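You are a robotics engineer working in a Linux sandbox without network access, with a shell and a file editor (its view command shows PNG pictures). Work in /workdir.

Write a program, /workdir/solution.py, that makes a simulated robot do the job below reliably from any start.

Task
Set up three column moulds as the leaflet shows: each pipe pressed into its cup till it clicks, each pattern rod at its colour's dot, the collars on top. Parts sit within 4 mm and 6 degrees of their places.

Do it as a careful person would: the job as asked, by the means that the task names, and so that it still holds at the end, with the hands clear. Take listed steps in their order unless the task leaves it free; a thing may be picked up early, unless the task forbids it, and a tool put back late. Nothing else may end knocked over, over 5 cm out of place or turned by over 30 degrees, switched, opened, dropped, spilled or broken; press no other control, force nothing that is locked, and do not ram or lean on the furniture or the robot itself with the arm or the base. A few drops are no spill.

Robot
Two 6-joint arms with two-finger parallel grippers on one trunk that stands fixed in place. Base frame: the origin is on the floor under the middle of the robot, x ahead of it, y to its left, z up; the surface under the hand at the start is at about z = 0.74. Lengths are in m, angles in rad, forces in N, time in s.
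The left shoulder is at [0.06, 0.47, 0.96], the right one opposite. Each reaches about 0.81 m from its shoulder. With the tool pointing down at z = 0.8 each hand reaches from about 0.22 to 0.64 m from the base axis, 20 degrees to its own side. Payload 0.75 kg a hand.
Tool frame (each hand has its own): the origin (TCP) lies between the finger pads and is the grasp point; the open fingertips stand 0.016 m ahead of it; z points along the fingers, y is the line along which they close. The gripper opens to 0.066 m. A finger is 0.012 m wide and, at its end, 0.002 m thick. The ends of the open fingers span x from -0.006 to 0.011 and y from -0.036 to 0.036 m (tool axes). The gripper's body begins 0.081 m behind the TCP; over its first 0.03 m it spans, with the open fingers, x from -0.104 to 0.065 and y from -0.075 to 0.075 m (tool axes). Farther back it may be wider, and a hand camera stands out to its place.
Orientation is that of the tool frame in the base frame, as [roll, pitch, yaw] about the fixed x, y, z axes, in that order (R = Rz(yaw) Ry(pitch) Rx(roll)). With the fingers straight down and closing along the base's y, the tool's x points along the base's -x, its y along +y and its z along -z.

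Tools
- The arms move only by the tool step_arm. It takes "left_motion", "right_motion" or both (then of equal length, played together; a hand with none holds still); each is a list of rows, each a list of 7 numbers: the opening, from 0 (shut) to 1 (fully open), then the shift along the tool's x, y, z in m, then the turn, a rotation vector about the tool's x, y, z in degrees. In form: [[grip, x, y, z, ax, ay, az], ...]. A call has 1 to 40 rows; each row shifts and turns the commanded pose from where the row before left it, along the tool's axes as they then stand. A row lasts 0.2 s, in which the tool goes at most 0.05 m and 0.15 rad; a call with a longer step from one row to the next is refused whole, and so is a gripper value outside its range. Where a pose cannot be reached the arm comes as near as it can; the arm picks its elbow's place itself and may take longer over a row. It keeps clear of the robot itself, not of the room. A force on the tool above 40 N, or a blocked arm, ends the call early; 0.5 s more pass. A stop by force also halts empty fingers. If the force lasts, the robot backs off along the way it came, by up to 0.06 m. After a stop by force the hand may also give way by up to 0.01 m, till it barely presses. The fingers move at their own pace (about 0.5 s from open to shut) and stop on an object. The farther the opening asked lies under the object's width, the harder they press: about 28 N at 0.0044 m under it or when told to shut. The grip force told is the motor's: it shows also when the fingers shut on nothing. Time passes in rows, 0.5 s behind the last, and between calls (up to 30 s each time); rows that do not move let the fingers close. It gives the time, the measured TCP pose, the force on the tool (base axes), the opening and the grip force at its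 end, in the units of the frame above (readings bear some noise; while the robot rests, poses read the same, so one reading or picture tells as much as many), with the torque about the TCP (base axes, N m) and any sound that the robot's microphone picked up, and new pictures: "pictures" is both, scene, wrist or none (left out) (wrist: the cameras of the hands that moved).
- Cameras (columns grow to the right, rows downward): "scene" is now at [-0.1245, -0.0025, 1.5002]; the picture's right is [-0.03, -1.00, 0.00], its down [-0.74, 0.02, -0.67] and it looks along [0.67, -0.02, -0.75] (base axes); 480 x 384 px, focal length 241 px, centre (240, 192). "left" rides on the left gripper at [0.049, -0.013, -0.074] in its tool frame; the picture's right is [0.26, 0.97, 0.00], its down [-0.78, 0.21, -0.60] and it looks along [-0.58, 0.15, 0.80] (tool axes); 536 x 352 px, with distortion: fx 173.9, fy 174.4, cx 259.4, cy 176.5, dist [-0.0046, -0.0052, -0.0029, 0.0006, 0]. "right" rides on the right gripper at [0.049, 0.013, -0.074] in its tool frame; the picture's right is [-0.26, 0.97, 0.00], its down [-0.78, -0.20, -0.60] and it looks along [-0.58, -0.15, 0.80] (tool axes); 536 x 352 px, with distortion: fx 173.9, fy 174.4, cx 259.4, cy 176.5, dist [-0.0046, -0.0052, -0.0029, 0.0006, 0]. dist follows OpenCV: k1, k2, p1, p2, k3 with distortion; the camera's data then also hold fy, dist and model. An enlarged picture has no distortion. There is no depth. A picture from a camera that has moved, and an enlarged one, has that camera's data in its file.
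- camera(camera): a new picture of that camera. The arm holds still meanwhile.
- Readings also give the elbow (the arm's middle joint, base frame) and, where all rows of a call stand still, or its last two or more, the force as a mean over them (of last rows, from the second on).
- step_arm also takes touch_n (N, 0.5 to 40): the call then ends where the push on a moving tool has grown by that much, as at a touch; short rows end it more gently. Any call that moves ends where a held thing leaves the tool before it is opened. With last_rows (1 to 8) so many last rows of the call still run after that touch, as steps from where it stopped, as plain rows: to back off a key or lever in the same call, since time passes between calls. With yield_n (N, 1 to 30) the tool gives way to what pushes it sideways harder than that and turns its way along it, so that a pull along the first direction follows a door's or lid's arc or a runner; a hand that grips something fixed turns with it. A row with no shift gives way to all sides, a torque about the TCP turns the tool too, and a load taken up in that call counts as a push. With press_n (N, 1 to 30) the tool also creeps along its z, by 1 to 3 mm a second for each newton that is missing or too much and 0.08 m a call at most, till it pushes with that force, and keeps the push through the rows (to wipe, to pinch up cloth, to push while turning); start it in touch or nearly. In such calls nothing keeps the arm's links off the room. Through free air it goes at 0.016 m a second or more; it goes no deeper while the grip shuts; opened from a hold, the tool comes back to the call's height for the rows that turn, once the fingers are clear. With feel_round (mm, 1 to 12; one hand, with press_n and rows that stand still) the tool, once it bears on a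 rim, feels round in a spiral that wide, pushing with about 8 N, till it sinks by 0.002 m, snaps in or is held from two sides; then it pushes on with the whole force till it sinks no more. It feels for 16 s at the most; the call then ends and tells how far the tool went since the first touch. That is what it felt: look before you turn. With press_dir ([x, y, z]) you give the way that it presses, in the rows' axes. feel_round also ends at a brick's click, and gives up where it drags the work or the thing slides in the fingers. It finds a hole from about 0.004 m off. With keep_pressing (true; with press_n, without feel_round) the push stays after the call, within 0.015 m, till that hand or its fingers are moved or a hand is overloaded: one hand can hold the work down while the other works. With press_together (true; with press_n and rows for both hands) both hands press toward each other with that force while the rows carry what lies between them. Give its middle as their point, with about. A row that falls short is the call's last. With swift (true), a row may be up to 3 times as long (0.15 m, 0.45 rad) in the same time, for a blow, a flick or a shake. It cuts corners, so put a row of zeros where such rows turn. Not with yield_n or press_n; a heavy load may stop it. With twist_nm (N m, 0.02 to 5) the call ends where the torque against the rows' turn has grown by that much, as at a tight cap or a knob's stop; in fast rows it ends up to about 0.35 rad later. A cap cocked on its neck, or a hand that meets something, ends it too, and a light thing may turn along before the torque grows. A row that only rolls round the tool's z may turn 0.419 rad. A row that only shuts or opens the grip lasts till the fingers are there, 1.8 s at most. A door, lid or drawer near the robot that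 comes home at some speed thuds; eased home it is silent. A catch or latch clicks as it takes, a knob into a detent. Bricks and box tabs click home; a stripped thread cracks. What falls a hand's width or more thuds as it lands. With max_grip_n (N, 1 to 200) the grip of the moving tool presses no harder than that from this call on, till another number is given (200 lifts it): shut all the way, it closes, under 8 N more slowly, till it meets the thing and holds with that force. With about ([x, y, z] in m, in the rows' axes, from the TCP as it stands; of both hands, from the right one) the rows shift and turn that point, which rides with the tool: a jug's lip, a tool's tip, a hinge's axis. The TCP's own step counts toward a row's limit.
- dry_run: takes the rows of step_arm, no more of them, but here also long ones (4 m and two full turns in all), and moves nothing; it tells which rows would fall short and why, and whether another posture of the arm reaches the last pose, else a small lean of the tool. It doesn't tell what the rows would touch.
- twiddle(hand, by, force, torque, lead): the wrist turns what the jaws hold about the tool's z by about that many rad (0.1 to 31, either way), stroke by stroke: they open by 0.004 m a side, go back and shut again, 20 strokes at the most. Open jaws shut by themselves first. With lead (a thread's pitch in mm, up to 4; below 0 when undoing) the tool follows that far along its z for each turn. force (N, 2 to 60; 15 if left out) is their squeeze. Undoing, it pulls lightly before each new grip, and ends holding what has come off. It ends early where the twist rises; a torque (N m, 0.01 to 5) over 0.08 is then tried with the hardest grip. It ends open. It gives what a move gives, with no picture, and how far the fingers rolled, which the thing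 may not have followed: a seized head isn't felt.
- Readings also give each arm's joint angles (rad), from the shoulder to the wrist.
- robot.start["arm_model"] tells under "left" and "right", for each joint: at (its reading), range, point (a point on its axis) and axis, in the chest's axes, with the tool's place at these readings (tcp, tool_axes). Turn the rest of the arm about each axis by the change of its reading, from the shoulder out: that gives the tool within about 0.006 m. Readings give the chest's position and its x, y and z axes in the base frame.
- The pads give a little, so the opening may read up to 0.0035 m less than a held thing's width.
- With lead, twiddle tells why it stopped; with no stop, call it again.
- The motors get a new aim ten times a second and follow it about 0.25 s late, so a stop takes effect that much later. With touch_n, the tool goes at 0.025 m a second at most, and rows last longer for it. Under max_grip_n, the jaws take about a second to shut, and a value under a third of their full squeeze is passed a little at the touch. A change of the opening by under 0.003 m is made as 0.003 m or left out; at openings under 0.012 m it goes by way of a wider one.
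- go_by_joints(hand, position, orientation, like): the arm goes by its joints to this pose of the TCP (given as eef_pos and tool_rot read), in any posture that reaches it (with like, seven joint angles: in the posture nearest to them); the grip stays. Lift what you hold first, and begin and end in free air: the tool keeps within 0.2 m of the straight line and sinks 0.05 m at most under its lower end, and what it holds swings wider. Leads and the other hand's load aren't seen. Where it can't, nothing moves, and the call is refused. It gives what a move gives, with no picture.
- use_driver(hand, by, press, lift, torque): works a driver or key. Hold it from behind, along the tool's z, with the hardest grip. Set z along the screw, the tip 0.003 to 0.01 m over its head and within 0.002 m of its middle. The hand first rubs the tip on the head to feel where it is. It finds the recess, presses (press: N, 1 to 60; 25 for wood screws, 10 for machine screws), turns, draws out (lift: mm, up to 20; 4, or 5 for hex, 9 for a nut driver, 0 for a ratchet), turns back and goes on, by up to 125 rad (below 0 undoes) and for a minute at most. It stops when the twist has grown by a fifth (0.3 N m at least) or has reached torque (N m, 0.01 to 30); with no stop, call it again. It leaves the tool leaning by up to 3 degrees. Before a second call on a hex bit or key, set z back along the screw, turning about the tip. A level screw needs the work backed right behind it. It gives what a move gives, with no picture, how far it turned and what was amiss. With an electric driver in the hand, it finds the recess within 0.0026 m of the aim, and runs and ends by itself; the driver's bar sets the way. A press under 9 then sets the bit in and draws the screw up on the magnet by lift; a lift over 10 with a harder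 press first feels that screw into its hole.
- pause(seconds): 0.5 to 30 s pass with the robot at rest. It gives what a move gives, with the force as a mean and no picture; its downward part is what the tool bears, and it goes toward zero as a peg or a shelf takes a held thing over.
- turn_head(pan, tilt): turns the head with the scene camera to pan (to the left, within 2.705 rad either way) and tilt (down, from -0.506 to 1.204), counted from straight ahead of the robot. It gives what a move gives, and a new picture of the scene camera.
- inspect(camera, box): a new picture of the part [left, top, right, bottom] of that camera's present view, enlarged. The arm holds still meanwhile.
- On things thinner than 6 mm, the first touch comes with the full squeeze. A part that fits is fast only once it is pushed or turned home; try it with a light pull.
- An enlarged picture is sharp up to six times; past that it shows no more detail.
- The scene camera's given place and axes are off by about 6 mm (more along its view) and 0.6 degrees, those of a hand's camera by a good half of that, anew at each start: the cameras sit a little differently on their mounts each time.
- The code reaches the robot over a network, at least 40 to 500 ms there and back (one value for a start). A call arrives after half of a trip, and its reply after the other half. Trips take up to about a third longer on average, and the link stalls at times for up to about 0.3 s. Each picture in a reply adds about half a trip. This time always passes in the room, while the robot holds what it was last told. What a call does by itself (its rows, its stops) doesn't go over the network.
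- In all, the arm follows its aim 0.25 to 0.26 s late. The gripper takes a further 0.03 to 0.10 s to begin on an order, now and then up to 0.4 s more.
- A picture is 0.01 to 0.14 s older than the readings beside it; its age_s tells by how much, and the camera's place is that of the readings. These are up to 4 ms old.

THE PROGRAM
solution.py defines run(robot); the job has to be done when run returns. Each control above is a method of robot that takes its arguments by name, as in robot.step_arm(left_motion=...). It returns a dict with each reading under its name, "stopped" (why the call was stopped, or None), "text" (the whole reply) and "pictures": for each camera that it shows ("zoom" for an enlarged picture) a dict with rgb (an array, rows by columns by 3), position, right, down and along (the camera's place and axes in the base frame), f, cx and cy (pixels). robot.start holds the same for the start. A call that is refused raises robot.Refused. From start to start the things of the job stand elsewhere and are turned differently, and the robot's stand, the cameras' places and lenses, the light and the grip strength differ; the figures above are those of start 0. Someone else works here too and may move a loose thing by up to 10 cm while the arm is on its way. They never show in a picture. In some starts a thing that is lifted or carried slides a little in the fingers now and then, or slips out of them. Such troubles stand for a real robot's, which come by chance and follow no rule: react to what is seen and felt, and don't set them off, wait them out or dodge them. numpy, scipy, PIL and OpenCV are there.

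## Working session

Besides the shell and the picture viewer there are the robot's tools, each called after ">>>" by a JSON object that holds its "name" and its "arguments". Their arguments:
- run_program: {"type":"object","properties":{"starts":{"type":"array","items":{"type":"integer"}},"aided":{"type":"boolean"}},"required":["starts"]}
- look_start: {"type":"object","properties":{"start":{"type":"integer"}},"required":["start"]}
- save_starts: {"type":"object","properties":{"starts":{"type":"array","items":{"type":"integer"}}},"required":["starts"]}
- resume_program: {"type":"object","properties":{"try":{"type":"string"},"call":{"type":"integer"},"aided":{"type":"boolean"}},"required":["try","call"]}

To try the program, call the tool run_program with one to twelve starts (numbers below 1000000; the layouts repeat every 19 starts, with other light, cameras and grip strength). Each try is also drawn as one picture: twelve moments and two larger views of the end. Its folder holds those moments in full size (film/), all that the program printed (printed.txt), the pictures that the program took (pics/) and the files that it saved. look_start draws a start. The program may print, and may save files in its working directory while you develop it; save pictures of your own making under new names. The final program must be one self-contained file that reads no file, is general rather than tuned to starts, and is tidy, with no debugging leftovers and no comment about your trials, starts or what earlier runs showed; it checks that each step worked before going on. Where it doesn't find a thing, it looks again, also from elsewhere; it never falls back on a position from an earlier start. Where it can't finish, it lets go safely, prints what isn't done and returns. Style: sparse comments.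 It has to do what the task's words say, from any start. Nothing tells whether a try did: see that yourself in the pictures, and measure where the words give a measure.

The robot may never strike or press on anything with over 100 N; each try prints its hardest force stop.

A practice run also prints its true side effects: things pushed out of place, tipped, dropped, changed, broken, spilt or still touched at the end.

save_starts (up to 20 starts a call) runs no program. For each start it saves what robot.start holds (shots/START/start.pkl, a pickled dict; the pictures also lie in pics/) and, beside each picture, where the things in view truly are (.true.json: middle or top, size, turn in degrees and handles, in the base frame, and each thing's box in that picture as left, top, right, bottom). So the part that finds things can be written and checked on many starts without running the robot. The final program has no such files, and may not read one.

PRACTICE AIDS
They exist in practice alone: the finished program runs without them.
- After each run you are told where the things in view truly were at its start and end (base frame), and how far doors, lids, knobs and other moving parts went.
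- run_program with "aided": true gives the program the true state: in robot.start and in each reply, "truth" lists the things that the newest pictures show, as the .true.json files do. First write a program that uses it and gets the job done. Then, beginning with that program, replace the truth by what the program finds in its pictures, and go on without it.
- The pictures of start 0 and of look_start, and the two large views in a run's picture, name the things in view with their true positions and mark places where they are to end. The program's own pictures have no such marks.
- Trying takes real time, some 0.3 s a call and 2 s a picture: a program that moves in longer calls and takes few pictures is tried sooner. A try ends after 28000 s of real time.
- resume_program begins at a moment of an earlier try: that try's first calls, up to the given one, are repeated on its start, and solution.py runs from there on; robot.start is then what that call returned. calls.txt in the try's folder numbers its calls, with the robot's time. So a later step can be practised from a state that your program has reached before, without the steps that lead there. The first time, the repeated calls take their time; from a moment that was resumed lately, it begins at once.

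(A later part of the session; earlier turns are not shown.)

>>> {"name": "run_program", "arguments": {"starts": [26,27,28,29,30,31,32,33], "aided": true}}

```text
start 26: the program ran to its end; ended at 1581 s after 744 calls; force stops 0; side effects: none; picture: runs/022_start26/film.png
truly, at the start (base frame, m): end cup middle [0.281, 0.0, 0.751], turned -75.0 degrees; red pattern rod middle [0.63, -0.253, 0.81], turned -77.0 degrees; pouring collar middle [0.459, -0.353, 0.754], turned -93.0 degrees; end cup middle [0.382, -0.106, 0.751], turned 65.0 degrees; blue pattern rod middle [0.598, -0.403, 0.81], turned 125.0 degrees; pouring collar middle [0.505, -0.457, 0.754], turned -75.0 degrees; end cup middle [0.606, 0.044, 0.751], turned -168.0 degrees; yellow pattern rod middle [0.349, -0.277, 0.81], turned -152.0 degrees; pouring collar middle [0.676, -0.433, 0.754], turned -91.0 degrees; mould pipe middle [0.433, 0.15, 0.79], turned -77.0 degrees; mould pipe middle [0.539, 0.158, 0.765], turned 57.0 degrees; mould pipe middle [0.665, 0.171, 0.765], turned 31.0 degrees
truly, at the end (base frame, m): end cup middle [0.519, -0.082, 0.763], turned -115.0 degrees; red pattern rod middle [0.52, -0.083, 0.827], turned 126.0 degrees; pouring collar middle [0.459, -0.353, 0.754], turned -93.0 degrees; end cup middle [0.518, -0.171, 0.763], turned 61.0 degrees; blue pattern rod middle [0.519, -0.171, 0.827], turned 149.0 degrees; pouring collar middle [0.518, -0.17, 0.861], turned -34.0 degrees; end cup middle [0.487, -0.233, 0.771], turned -162.0 degrees; yellow pattern rod middle [0.349, -0.277, 0.81], turned -152.0 degrees; pouring collar middle [0.518, -0.081, 0.861], turned 149.0 degrees; mould pipe middle [0.518, -0.171, 0.807], turned 27.0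 degrees; mould pipe middle [0.519, -0.082, 0.807], turned -166.0 degrees; mould pipe middle [0.665, 0.171, 0.765], turned 31.0 degrees; rose lip balm middle [0.372, -0.604, 0.776], turned -90.0 degrees; honey lip balm middle [0.372, -0.65, 0.776], turned -90.0 degrees; mint lip balm middle [0.372, -0.696, 0.776], turned -40.0 degrees; honey lip balm middle [0.418, -0.604, 0.776], turned -40.0 degrees
setback: test drop
setback: a cup lies otherwise than it seemed
setback: a cup is not where it was
setback: a cup is not where it was
setback: a cup is not where it was
setback: a cup is not where it was
setback: a cup is not where it was
setback: a cup is not where it was
setback: a cup is not where it was
setback: a cup is not where it was
setback: a cup is not where it was
setback: a cup is not where it was
setback: a cup is not where it was
setback: test drop
setback: test drop
setback: test drop
setback: a rod is not where it was
setback: test drop
setback: test drop
setback: test drop
not done: the cup of mould 3 from the left is not in place
not done: the pipe of mould 3 from the left is not in place
not done: the rod of mould 3 from the left is not in place
not done: the collar of mould 3 from the left is not in place

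start 27: the program ran to its end; ended at 1043 s after 596 calls; force stops 0; side effects: none; picture: runs/022_start27/film.png
truly, at the start (base frame, m): end cup middle [0.407, -0.049, 0.751], turned 100.0 degrees; red pattern rod middle [0.6, -0.329, 0.81], turned -158.0 degrees; pouring collar middle [0.462, -0.382, 0.754], turned 65.0 degrees; end cup middle [0.458, 0.164, 0.751], turned -176.0 degrees; blue pattern rod middle [0.67, -0.182, 0.81], turned -44.0 degrees; pouring collar middle [0.597, -0.43, 0.754], turned -4.0 degrees; end cup middle [0.634, 0.069, 0.751], turned 115.0 degrees; yellow pattern rod middle [0.409, -0.193, 0.81], turned -11.0 degrees; pouring collar middle [0.753, -0.385, 0.754], turned 45.0 degrees; mould pipe middle [0.347, 0.199, 0.765], turned -40.0 degrees; mould pipe middle [0.483, 0.273, 0.765], turned -100.0 degrees; mould pipe middle [0.7, 0.234, 0.765], turned 105.0 degrees; mint lip balm middle [0.422, -0.646, 0.776], turned -40.0 degrees; honey lip balm middle [0.422, -0.6, 0.776], turned -90.0 degrees; rose lip balm middle [0.468, -0.646, 0.776], turned -40.0 degrees; mint lip balm middle [0.468, -0.6, 0.776], turned -90.0 degrees
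truly, at the end (base frame, m): end cup middle [0.568, -0.032, 0.763], turned 147.0 degrees; red pattern rod middle [0.694, -0.148, 0.754], turned -146.0 degrees; pouring collar middle [0.569, -0.208, 0.861], turned 135.0 degrees; end cup middle [0.569, -0.12, 0.763], turned 157.0 degrees; blue pattern rod middle [0.722, -0.199, 0.791], turned -66.0 degrees; pouring collar middle [0.635, -0.544, 0.754], turned -16.0 degrees; end cup middle [0.569, -0.208, 0.763], turned 57.0 degrees; pouring collar middle [0.753, -0.385, 0.754], turned 45.0 degrees; mould pipe middle [0.568, -0.032, 0.807], turned 115.0 degrees; mould pipe middle [0.569, -0.12, 0.807], turned 31.0 degrees; mould pipe middle [0.569, -0.208, 0.807], turned 62.0 degrees; honey lip balm middle [0.422, -0.6, 0.776], turned -90.0 degrees; rose lip balm middle [0.422, -0.554, 0.776], turned -90.0 degrees; mint lip balm middle [0.422, -0.646, 0.776], turned -40.0 degrees; mint lip balm middle [0.468, -0.6, 0.776], turned -90.0 degrees; honey lip balm middle [0.468, -0.554, 0.776], turned -40.0 degrees
setback: test drop
setback: test drop
setback: test drop
setback: test drop
setback: test drop
setback: test drop
not done: the rod of mould 1 from the left is not in place
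not done: the rod of mould 2 from the left is not in place
not done: the collar of mould 1 from the left is not in place
not done: the collar of mould 2 from the left is not in place

start 28: the program ran to its end; ended at 982 s after 669 calls; force stops 0; side effects: none; picture: runs/022_start28/film.png
truly, at the start (base frame, m): end cup middle [0.355, 0.105, 0.751], turned -138.0 degrees; red pattern rod middle [0.391, -0.109, 0.81], turned -5.0 degrees; pouring collar middle [0.384, -0.195, 0.754], turned -57.0 degrees; end cup middle [0.446, 0.204, 0.751], turned 55.0 degrees; blue pattern rod middle [0.639, -0.228, 0.81], turned 36.0 degrees; pouring collar middle [0.524, -0.326, 0.754], turned -152.0 degrees; end cup middle [0.557, 0.191, 0.751], turned 143.0 degrees; yellow pattern rod middle [0.432, -0.314, 0.81], turned -65.0 degrees; pouring collar middle [0.677, -0.319, 0.754], turned 109.0 degrees; mould pipe middle [0.307, 0.297, 0.765], turned -12.0 degrees; mould pipe middle [0.502, 0.319, 0.765], turned -25.0 degrees; mould pipe middle [0.631, 0.308, 0.765], turned 57.0 degrees; brass letter holder middle [0.453, 0.55, 0.76], turned -90.0 degrees; letter t middle [0.562, 0.424, 0.759], turned -90.0 degrees; letter r middle [0.562, 0.466, 0.759], turned -90.0 degrees; letter r middle [0.562, 0.508, 0.759], turned -90.0 degrees
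truly, at the end (base frame, m): end cup middle [0.518, -0.021, 0.763], turned -174.0 degrees; red pattern rod middle [0.517, 0.068, 0.827], turned -37.0 degrees; pouring collar middle [0.518, -0.108, 0.861], turned -9.0 degrees; end cup middle [0.518, -0.109, 0.763], turned 9.0 degrees; pouring collar middle [0.518, 0.068, 0.861], turned -117.0 degrees; end cup middle [0.518, 0.068, 0.763], turned 132.0 degrees; pouring collar middle [0.518, -0.021, 0.861], turned 170.0 degrees; mould pipe middle [0.518, -0.021, 0.807], turned -141.0 degrees; mould pipe middle [0.518, 0.068, 0.807], turned 76.0 degrees; mould pipe middle [0.518, -0.109, 0.807], turned 9.0 degrees; mint lip balm middle [0.372, -0.546, 0.776], turned -40.0 degrees; honey lip balm middle [0.372, -0.5, 0.776], turned -90.0 degrees; rose lip balm middle [0.418, -0.546, 0.776], turned -40.0 degrees; mint lip balm middle [0.418, -0.5, 0.776], turned -90.0 degrees; rose lip balm middle [0.372, -0.454, 0.776], turned -90.0 degrees; honey lip balm middle [0.464, -0.546, 0.776], turned 10.0 degrees
setback: test drop
setback: test drop
setback: test drop
setback: test drop
setback: stopped in row 11 (right hand): the held thing left the tool
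setback: test drop
setback: test drop

start 29: the program ran to its end; ended at 684 s after 491 calls; force stops 0; side effects: none; picture: runs/022_start29/film.png
truly, at the start (base frame, m): end cup middle [0.376, -0.253, 0.751], turned 132.0 degrees; red pattern rod middle [0.52, -0.552, 0.81], turned -114.0 degrees; pouring collar middle [0.322, -0.601, 0.754], turned -77.0 degrees; end cup middle [0.479, -0.105, 0.751], turned -97.0 degrees; blue pattern rod middle [0.583, -0.418, 0.81], turned 53.0 degrees; pouring collar middle [0.617, -0.509, 0.754], turned 165.0 degrees; end cup middle [0.616, -0.16, 0.751], turned 161.0 degrees; yellow pattern rod middle [0.434, -0.508, 0.81], turned -168.0 degrees; pouring collar middle [0.621, -0.6, 0.754], turned -28.0 degrees; mould pipe middle [0.37, 0.041, 0.765], turned 169.0 degrees; mould pipe middle [0.495, 0.002, 0.765], turned 143.0 degrees; mould pipe middle [0.613, -0.005, 0.765], turned 29.0 degrees; column leaflet middle [0.808, -0.341, 0.873], turned -91.0 degrees; brass letter holder middle [0.453, 0.25, 0.76], turned -90.0 degrees; letter t middle [0.562, 0.124, 0.759], turned -90.0 degrees; letter r middle [0.562, 0.166, 0.759], turned -90.0 degrees
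truly, at the end (base frame, m): end cup middle [0.519, -0.232, 0.763], turned 128.0 degrees; red pattern rod middle [0.52, -0.231, 0.827], turned -73.0 degrees; pouring collar middle [0.518, -0.408, 0.861], turned -7.0 degrees; end cup middle [0.518, -0.32, 0.763], turned -101.0 degrees; blue pattern rod middle [0.518, -0.319, 0.827], turned 67.0 degrees; pouring collar middle [0.517, -0.32, 0.861], turned -146.0 degrees; end cup middle [0.519, -0.408, 0.763], turned 132.0 degrees; yellow pattern rod middle [0.518, -0.408, 0.827], turned -160.0 degrees; pouring collar middle [0.519, -0.231, 0.861], turned 52.0 degrees; mould pipe middle [0.519, -0.232, 0.807], turned 131.0 degrees; mould pipe middle [0.518, -0.32, 0.807], turned -113.0 degrees; mould pipe middle [0.519, -0.408, 0.807], turned 23.0 degrees; rose lip balm middle [0.372, -0.754, 0.776], turned -90.0 degrees; honey lip balm middle [0.418, -0.754, 0.776], turned -40.0 degrees; honey lip balm middle [0.372, -0.8, 0.776], turned -90.0 degrees; mint lip balm middle [0.464, -0.754, 0.776], turned 10.0 degrees
setback: a cup is not where it was
setback: test drop
setback: test drop
setback: test drop

start 30: the program ran to its end; ended at 1224 s after 591 calls; force stops 0; side effects: none; picture: runs/022_start30/film.png
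truly, at the start (base frame, m): end cup middle [0.424, 0.016, 0.751], turned 25.0 degrees; red pattern rod middle [0.582, -0.457, 0.81], turned -42.0 degrees; pouring collar middle [0.34, -0.459, 0.754], turned 96.0 degrees; end cup middle [0.585, 0.036, 0.751], turned -84.0 degrees; blue pattern rod middle [0.625, -0.286, 0.81], turned 140.0 degrees; pouring collar middle [0.422, -0.459, 0.754], turned -81.0 degrees; end cup middle [0.599, -0.059, 0.751], turned 177.0 degrees; yellow pattern rod middle [0.462, -0.37, 0.81], turned 135.0 degrees; pouring collar middle [0.764, -0.453, 0.754], turned 94.0 degrees; mould pipe middle [0.352, 0.142, 0.765], turned -65.0 degrees; mould pipe middle [0.51, 0.155, 0.79], turned -101.0 degrees; mould pipe middle [0.589, 0.149, 0.765], turned -40.0 degrees
truly, at the end (base frame, m): end cup middle [0.519, -0.082, 0.763], turned -3.0 degrees; red pattern rod middle [0.52, -0.201, 0.765], turned 96.0 degrees; pouring collar middle [0.34, -0.459, 0.754], turned 96.0 degrees; end cup middle [0.519, -0.257, 0.763], turned -91.0 degrees; blue pattern rod middle [0.274, 0.036, 0.81], turned -21.0 degrees; pouring collar middle [0.518, -0.257, 0.861], turned -56.0 degrees; end cup middle [0.519, -0.17, 0.763], turned -178.0 degrees; pouring collar middle [0.764, -0.453, 0.754], turned 94.0 degrees; mould pipe middle [0.519, -0.17, 0.807], turned -60.0 degrees; mould pipe middle [0.519, -0.082, 0.807], turned 38.0 degrees; mould pipe middle [0.519, -0.257, 0.807], turned 126.0 degrees; rose lip balm middle [0.372, -0.604, 0.776], turned -90.0 degrees; honey lip balm middle [0.372, -0.65, 0.776], turned -90.0 degrees; mint lip balm middle [0.372, -0.696, 0.776], turned -40.0 degrees; honey lip balm middle [0.418, -0.604, 0.776],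 turned -40.0 degrees; mint lip balm middle [0.418, -0.65, 0.776], turned -90.0 degrees
setback: test drop
setback: test drop
setback: test drop
setback: test drop
setback: a rod is not where it was
setback: a rod is not where it was
setback: a rod is not where it was
setback: a rod is not where it was
setback: a rod is not where it was
setback: the fingers missed a rod
setback: a rod is not where it was
setback: test drop
not done: the rod of mould 1 from the left is not in place
not done: the rod of mould 2 from the left is not in place
not done: the collar of mould 1 from the left is not in place
not done: the collar of mould 2 from the left is not in place

start 31: the program ran to its end; ended at 1760 s after 646 calls; force stops 0; side effects: none; picture: runs/022_start31/film.png
truly, at the start (base frame, m): end cup middle [0.314, -0.097, 0.751], turned -42.0 degrees; red pattern rod middle [0.635, -0.324, 0.81], turned -106.0 degrees; pouring collar middle [0.381, -0.421, 0.754], turned 51.0 degrees; end cup middle [0.419, -0.083, 0.751], turned 145.0 degrees; blue pattern rod middle [0.696, -0.397, 0.81], turned 115.0 degrees; pouring collar middle [0.488, -0.462, 0.754], turned -63.0 degrees; end cup middle [0.57, 0.01, 0.751], turned 97.0 degrees; yellow pattern rod middle [0.47, -0.33, 0.81], turned -46.0 degrees; pouring collar middle [0.592, -0.499, 0.754], turned -57.0 degrees; mould pipe middle [0.428, 0.166, 0.765], turned -21.0 degrees; mould pipe middle [0.54, 0.107, 0.765], turned 119.0 degrees; mould pipe middle [0.666, 0.115, 0.765], turned 172.0 degrees; column leaflet middle [0.86, -0.227, 0.873], turned -94.0 degrees; rose lip balm middle [0.422, -0.654, 0.776], turned -90.0 degrees; honey lip balm middle [0.468, -0.654, 0.776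], turned -40.0 degrees
truly, at the end (base frame, m): end cup middle [0.568, -0.219, 0.763], turned -46.0 degrees; pouring collar middle [0.567, -0.131, 0.861], turned 132.0 degrees; end cup middle [0.568, -0.131, 0.763], turned 131.0 degrees; pouring collar middle [0.87, -0.604, 0.754], turned -85.0 degrees; end cup middle [0.567, -0.308, 0.763], turned -76.0 degrees; yellow pattern rod middle [0.47, -0.33, 0.81], turned -46.0 degrees; pouring collar middle [0.712, 0.061, 0.754], turned -92.0 degrees; mould pipe middle [0.213, 0.15, 0.765], turned -21.0 degrees; mould pipe middle [0.568, -0.131, 0.807], turned 44.0 degrees; mould pipe middle [0.568, -0.219, 0.807], turned 43.0 degrees; rose lip balm middle [0.422, -0.654, 0.776], turned -90.0 degrees; honey lip balm middle [0.422, -0.7, 0.776], turned -90.0 degrees; honey lip balm middle [0.468, -0.654, 0.776], turned -40.0 degrees; mint lip balm middle [0.422, -0.746, 0.776], turned -40.0 degrees; mint lip balm middle [0.468, -0.7, 0.776], turned -90.0 degrees; rose lip balm middle [0.468, -0.746, 0.776], turned -40.0 degrees
setback: test drop
setback: a cup is not where it was
setback: a cup is not where it was
setback: test drop
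setback: test drop
setback: test drop
setback: test drop
setback: test drop
not done: the pipe of mould 3 from the left is not in place
not done: the rod of mould 3 from the left is not in place
not done: the collar of mould 2 from the left is not in place
not done: the collar of mould 3 from the left is not in place

start 32: the program ran to its end; ended at 1036 s after 601 calls; force stops 0; side effects: none; picture: runs/022_start32/film.png
truly, at the start (base frame, m): end cup middle [0.299, -0.018, 0.751], turned -151.0 degrees; red pattern rod middle [0.631, -0.463, 0.81], turned 155.0 degrees; pouring collar middle [0.284, -0.47, 0.754], turned 63.0 degrees; end cup middle [0.498, -0.01, 0.751], turned -75.0 degrees; blue pattern rod middle [0.619, -0.378, 0.81], turned 122.0 degrees; pouring collar middle [0.4, -0.519, 0.754], turned -139.0 degrees; end cup middle [0.621, -0.077, 0.751], turned -37.0 degrees; yellow pattern rod middle [0.372, -0.35, 0.81], turned -59.0 degrees; pouring collar middle [0.54, -0.555, 0.754], turned -137.0 degrees; mould pipe middle [0.408, 0.136, 0.765], turned -158.0 degrees; mould pipe middle [0.5, 0.103, 0.765], turned -172.0 degrees; mould pipe middle [0.631, 0.09, 0.765], turned 29.0 degrees; letter t middle [0.562, 0.224, 0.759], turned -90.0 degrees; letter r middle [0.562, 0.266, 0.759], turned -90.0 degrees; brass letter holder middle [0.453, 0.35, 0.76], turned -90.0 degrees; letter r middle [0.562, 0.308, 0.759], turned -90.0 degrees
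truly, at the end (base frame, m): end cup middle [0.519, -0.131, 0.763], turned 179.0 degrees; pouring collar middle [0.518, -0.309, 0.861], turned -142.0 degrees; end cup middle [0.517, -0.219, 0.763], turned -46.0 degrees; blue pattern rod middle [0.517, -0.219, 0.827], turned 115.0 degrees; pouring collar middle [0.517, -0.219, 0.861], turned -24.0 degrees; end cup middle [0.519, -0.309, 0.763], turned 3.0 degrees; yellow pattern rod middle [0.52, -0.309, 0.827], turned -60.0 degrees; pouring collar middle [0.519, -0.131, 0.861], turned -142.0 degrees; mould pipe middle [0.519, -0.131, 0.807], turned -121.0 degrees; mould pipe middle [0.517, -0.219, 0.807], turned 39.0 degrees; mould pipe middle [0.519, -0.309, 0.807], turned 25.0 degrees; rose lip balm middle [0.372, -0.654, 0.776], turned -90.0 degrees; honey lip balm middle [0.372, -0.7, 0.776], turned -90.0 degrees; honey lip balm middle [0.418, -0.654, 0.776], turned -40.0 degrees; mint lip balm middle [0.418, -0.7, 0.776], turned -90.0 degrees; mint lip balm middle [0.372, -0.746, 0.776], turned -40.0 degrees
setback: test drop
setback: test drop
setback: test drop
setback: test drop
setback: test drop
setback: test drop

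start 33: the program ran to its end; ended at 786 s after 619 calls; force stops 0; side effects: none; picture: runs/022_start33/film.png
truly, at the start (base frame, m): end cup middle [0.349, -0.023, 0.751], turned -127.0 degrees; red pattern rod middle [0.404, -0.338, 0.81], turned -110.0 degrees; pouring collar middle [0.465, -0.481, 0.754], turned -83.0 degrees; end cup middle [0.477, -0.015, 0.751], turned -68.0 degrees; blue pattern rod middle [0.626, -0.384, 0.81], turned -158.0 degrees; pouring collar middle [0.579, -0.511, 0.754], turned 179.0 degrees; end cup middle [0.661, -0.192, 0.751], turned 160.0 degrees; yellow pattern rod middle [0.321, -0.405, 0.81], turned 138.0 degrees; pouring collar middle [0.766, -0.533, 0.754], turned -86.0 degrees; mould pipe middle [0.363, 0.111, 0.765], turned 122.0 degrees; mould pipe middle [0.47, 0.142, 0.765], turned -148.0 degrees; mould pipe middle [0.644, 0.074, 0.765], turned 129.0 degrees; letter t middle [0.562, 0.224, 0.759], turned -90.0 degrees; letter r middle [0.562, 0.266, 0.759], turned -90.0 degrees; brass letter holder middle [0.453, 0.35, 0.76], turned -90.0 degrees; letter e middle [0.606, 0.224, 0.759], turned -90.0 degrees
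truly, at the end (base frame, m): end cup middle [0.518, -0.131, 0.763], turned -113.0 degrees; red pattern rod middle [0.519, -0.131, 0.827], turned -146.0 degrees; pouring collar middle [0.519, -0.219, 0.861], turned -37.0 degrees; end cup middle [0.519, -0.219, 0.763], turned -46.0 degrees; pouring collar middle [0.517, -0.131, 0.861], turned -135.0 degrees; end cup middle [0.519, -0.308, 0.763], turned 90.0 degrees; yellow pattern rod middle [0.52, -0.308, 0.827], turned 144.0 degrees; pouring collar middle [0.52, -0.307, 0.861], turned 55.0 degrees; mould pipe middle [0.518, -0.131, 0.807], turned 133.0 degrees; mould pipe middle [0.519, -0.219, 0.807], turned 132.0 degrees; mould pipe middle [0.519, -0.308, 0.807], turned -22.0 degrees; rose lip balm middle [0.372, -0.654, 0.776], turned -90.0 degrees; honey lip balm middle [0.372, -0.7, 0.776], turned -90.0 degrees; honey lip balm middle [0.418, -0.654, 0.776], turned -40.0 degrees; mint lip balm middle [0.372, -0.746, 0.776], turned -40.0 degrees; mint lip balm middle [0.418, -0.7, 0.776], turned -90.0 degrees
setback: test drop
setback: test drop
setback: test drop
setback: test drop
setback: test drop
setback: test drop
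setback: a collar is not where it was
setback: a collar is not where it was
```

```bash
cd /workdir; python3 rp.py 022_start26 022_start27 022_start30 022_start31 022_start33 | cut -c1-260 | grep -v "^$" | head -70
```

```text
== 022_start26 745 
  117 [test drop]; 126 c0 (-33 -59 41) 36° (true 0° dz10 d12); 126 c0 r t9 h17 c1>S2; 
  128 [a cup lies otherwise than it seemed]; 128 c0 r t9 h17 c2>S2; 131 c0(h) (-24 -62 31) 18° (true 0° dz1 d2); 
  131 [a cup is not where it was]; 131 c0 r t0 h17 c2>S2; 136 c0(h) (-22 -65 31) 21° (true 0° dz1 d5); 
  136 [a cup is not where it was]; 136 c0 r t20 h17 c1>S2; 140 c0 no(h); 
  140 [a cup is not where it was]; 147 c0 (-31 -59 41) 41° (true 0° dz10 d12); 147 c0 r t20 h17 c1>S2; 150 c0 no(h); 
  150 [a cup is not where it was]; 157 c0 no; 159 c0 no(h); 161 c0 no(h); 163 c0(h) (-35 -70 45) 80° (true 0° dz15 d19); 163 c0 r t50 h17 c2>S2; 166 c0 no(h); 
  166 [a cup is not where it was]; 173 c0 (-32 -59 41) 37° (true 0° dz10 d12); 173 c0 r t20 h17 c1>S2; 177 c0 no(h); 
  177 [a cup is not where it was]; 184 c0 no; 186 c0 no(h); 188 c0 no(h); 190 c0(h) (-35 -71 51) 68° (true 0° dz21 d25); 190 c0 r t50 h17 c2>S2; 194 c0 no(h); 
  194 [a cup is not where it was]; 201 c0 no; 203 c0 no(h); 205 c0 no(h); 207 c0 no(h); 209 c0 no(h); 212 c0(h) (-40 -34 46) 107° (true 0° dz16 d36); 212 c0 r t90 h11 c1>T90; 216 c0 no(h); 
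  216 [a cup is not where it was]; 223 c0 no; 225 c0 no(h); 227 c0 no(h); 229 c0(h) (-37 -78 43) 95° (true 0° dz13 d23); 229 c0 r t50 h17 c3>S2; 233 c0 no(h); 
  233 [a cup is not where it was]; 240 c0 no; 242 c0 no(h); 244 c0 no(h); 246 c0 no(h); 248 c0(h) (-26 -73 39) 23° (true 0° dz9 d14); 248 c0 r t9 h17 c0>S2; 252 c0 no(h); 
  252 [a cup is not where it was]; 259 c0 no; 261 c0 no(h); 263 c0 no(h); 265 c0 no(h); 267 c0(h) (-26 -74 41) 23° (true 0° dz11 d16); 267 c0 r t9 h17 c0>S2; 271 c0 no(h); 
  271 [a cup is not where it was]; 278 c0 no; 280 c0 no(h); 282 c0 no(h); 284 c0 no(h); 286 c0 no(h); 289 c0(h) (-38 -37 44) 105° (true 0° dz14 d32); 289 p1 l t40 h55 c0>S0; 
  300 [test drop]; 309 c0 no; 309 p1 (46 351 24) 89° (true 90° dz0 d4); 309 p2 (-188 251 25) 90° (true 90° dz0 d3); 311 c0 no(h); 313 c0 no(h); 315 c0 no(h); 317 c0 no(h); 320 c0(h) (-30 -51 34) 26° (true 0° dz4 d13); 320 p1 l t70 h55 c2>S0; 356 c0 (-32 -59 42
  368 [test drop]; 377 p2 (-201 296 25) 90° (true 90° dz0 d3); 377 p2 l t50 h85 c0>T0; 409 p2 r t0 h85 c0>S1; 
  449 [test drop]; 458 rr (48 138 22) 93° (true 153° dz-41 d62); 458 rr l t-75 h127 c2>T0; 461 rr no(h); 
  461 [a rod is not where it was]; 468 rr (48 138 22) 93° (true 153° dz-41 d62); 468 rr l t-75 h127 c2>T0; 
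  494 [test drop]; 503 rr (-119 189 14) 96° (true 96° dz1 d2); 503 rr l t-59 h70 c1>T0; 525 rr r t20 h127 c0>S0; 
  609 [test drop]; 618 k1 (124 -85 13) 0° (true 0° dz-0 d4); 618 k1 r t20 h19 c0>S0; 
  631 [test drop]; 640 k1 (142 17 13) 179° (true 180° dz-0 d4); 640 k1 r t-135 h17 c2>T90; 669 k1 l t50 h19 c0>S0
== 022_start27 597 13 B(h) (0 0 18) 0°; 13 c2(h) (-153 71 11) 0° (true 0° dz-0 d6); 
  40 [test drop]; 49 c2 (-90 78 11) 0° (true 0° dz-0 d5); 49 c2 r t29 h17 c0>S0; 
  220 [test drop]; 229 p0 (-84 233 49) 0° (true 180° dz0 d6); 229 p0 r t40 h55 c0>S0; 
  246 [test drop]; 269 p0 r t29 h70 c0>S0; 
  413 [test drop]; 422 rr no; 424 rr no(h); 426 rr no(h); 428 rr(h) (113 -62 15) 94° (true 96° dz2 d8); 428 rb r t29 h127 c0>S1; 
  441 [test drop]; 450 rr (135 -29 14) 95° (true 96° dz1 d4); 450 rb no; 452 rb no(h); 454 rb no(h); 456 rb no(h); 458 rb no(h); 461 rb no(h); 463 rb no(h); 465 rb no(h); 467 rb no(h); 467 ry r t20 h127 c0>S2; 
  513 [test drop]; 522 rb no; 522 k1 no; 524 rb no(h); 524 k1 no(h); 526 rb no(h); 526 k1 no(h); 528 rb no(h); 528 k1 no(h); 530 rb no(h); 530 k1 no(h); 533 rb no(h); 533 k1 no(h); 535 rb no(h); 535 k1 no(h); 537 rb no(h); 537 k1 no(h); 539 rb no(h); 539 k1 no
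== 022_start30 592 
  67 [test drop]; 76 c2 (91 99 10) 0° (true 0° dz-0 d14); 76 c2 r t29 h17 c1>S1; 114 k0 no; 121 k0 (255 -284 13) 0° (true 0° dz-0 d15); 
  184 [test drop]; 193 p0 (-27 177 49) 0° (true 0° dz-0 d13); 193 p0 r t20 h85 c0>S0; 
  204 [test drop]; 213 p0 (-85 201 25) 90° (true 90° dz0 d13); 213 p0 r t70 h40 c1>S0; 
  334 [test drop]; 343 rr no; 345 rr no(h); 347 rr(h) (-95 -37 54) 117° (true 87° dz30 d106); 347 rr r t105 h40 c0>T96; 350 rr no(h); 
  350 [a rod is not where it was]; 357 rr no; 359 rr no(h); 361 rr no(h); 363 rr no(h); 365 rr(h) (146 -26 14) 95° (true 0° dz-55 d102); 365 rr r t119 h70 c2>T96; 368 rr no(h); 
  368 [a rod is not where it was]; 375 rr no; 377 rr no(h); 379 rr no(h); 381 rr no(h); 383 rr(h) (146 -25 14) 95° (true 0° dz-55 d102); 383 rr r t119 h70 c2>T96; 387 rr no(h); 
  387 [a rod is not where it was]; 394 rr no; 396 rr no(h); 398 rr no(h); 400 rr no(h); 402 rr(h) (146 -26 14) 95° (true 0° dz-55 d101); 402 rr r t119 h70 c2>T96; 406 rr no(h); 
  406 [a rod is not where it was]; 413 rr no; 415 rr no(h); 417 rr(h) (-96 -36 54) 117° (true 87° dz30 d106); 417 rr r t105 h40 c0>T96; 421 rr no(h); 
  421 [a rod is not where it was]; 428 rr no; 430 rr no(h); 432 rr(h) (-100 -36 37) 105° (true 87° dz13 d107); 432 rr r t105 h100 c4>T0; 
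  442 [the fingers missed a rod]; 449 rr (-18 -23 50) 79° (true 87° dz26 d35); 449 rr r t29 h127 c0>S0; 452 rr no(h); 
  452 [a rod is not where it was]; 459 rr no; 461 rr no(h); 463 rr no(h); 465 rr no(h); 467 rr no(h); 470 rr no(h); 472 rr no(h); 474 rr no(h); 476 rr no(h); 476 rb r t9 h127 c0>S1; 
  492 [test drop]; 501 rr no; 501 rb (108 -145 13) 95° (true 96° dz-1 d16); 503 rr(h) (11 -31 23) 87° (true 87° dz-1 d14); 503 ry r t9 h127 c0>S2
== 022_start31 647 
  94 [test drop]; 103 c1 (-78 -32 28) 107° (true 27° dz6 d11); 103 c1 r t-119 h11 c2>T90; 106 c1(h) (-73 -33 21) 14° (true 27° dz-0 d5); 
  106 [a cup is not where it was]; 106 c1 r t20 h17 c2>S2; 110 c1(h) (-72 -33 22) 27° (true 27° dz0 d4); 
  110 [a cup is not where it was]; 110 c1 r t29 h17 c2>S2; 
  178 [test drop]; 188 p1 no; 190 p1 no(h); 192 p1 no(h); 194 p1 no(h); 196 p1 no(h); 199 p1 no(h); 201 p1 no(h); 203 p1 no(h); 205 p1 no(h); 205 p0 l t50 h85 c1>T0; 
  216 [test drop]; 225 p0 (-107 218 49) 0° (true 180° dz-0 d6); 225 p1 no; 227 p1 no(h); 229 p1 no(h); 231 p1 no(h); 233 p1 no(h); 236 p1 no(h); 238 p1 no(h); 240 p1 no(h); 242 p1 no(h); 242 p0 r t20 h70 c0>S0; 
  357 [test drop]; 366 rr (128 -36 13) 96°; 366 p1 no; 368 p1 no(h); 370 p1 no(h); 372 p1 no(h); 374 p1 no(h); 377 p1 no(h); 379 p1 no(h); 381 p1 no(h); 383 p1 no(h); 383 rr r t119 h40 c2>T96; 406 rr l t-59 h70 c1>T0; 434 rr r t29 h127 c0>S0; 
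  523 [test drop]; 532 k1 (153 281 13) 0° (true 0° dz-0 d5); 532 p1 no; 534 p1 no(h); 536 p1 no(h); 538 p1 no(h); 540 p1 no(h); 543 p1 no(h); 545 p1 no(h); 547 p1 no(h); 549 p1 no(h); 549 k0 r t20 h19 c0>S0; 
  563 [test drop]; 572 k0 (311 -385 13) 0° (true 0° dz-0 d1); 572 p1 no; 574 p1 no(h); 576 p1 no(h); 578 p1 no(h); 580 p1 no(h); 583 p1 no(h); 585 p1 no(h); 587 p1 no(h); 589 p1 no(h); 589 k2 r t20 h19 c0>S0; 628 p1 no; 630 p1 no(h); 632 p1 no(h); 634 p1 no(h)
== 022_start33 620 
  35 [test drop]; 44 c1 (-84 152 10) 0° (true 0° dz-1 d8); 44 c1 r t20 h17 c0>S0; 
  177 [test drop]; 186 p2 (-210 404 25) 90°; 186 p2 l t50 h85 c1>T0; 
  199 [test drop]; 208 p2 (-172 291 25) 89°; 208 p2 r t50 h55 c1>S1; 
  302 [test drop]; 311 rr (-181 27 14) 95°; 311 rr r t-59 h70 c1>T0; 339 rr r t20 h127 c0>S0; 
  352 [test drop]; 361 rr (-29 189 69) 0°; 361 rr r t20 h127 c0>S0; 
  511 [test drop]; 520 k2 (-41 -261 13) 0° (true 0° dz-0 d12); 520 k2 r t0 h19 c0>S1; 560 k0 no(h); 
  560 [a collar is not where it was]; 567 k0 (258 -314 13) 0° (true 0° dz-0 d14); 567 k0 r t50 h19 c2>S2; 576 k0 no(h); 
  576 [a collar is not where it was]; 583 k0 (258 -314 13) 0° (true 0° dz-0 d14); 583 k0 r t50 h19 c2>S2
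```

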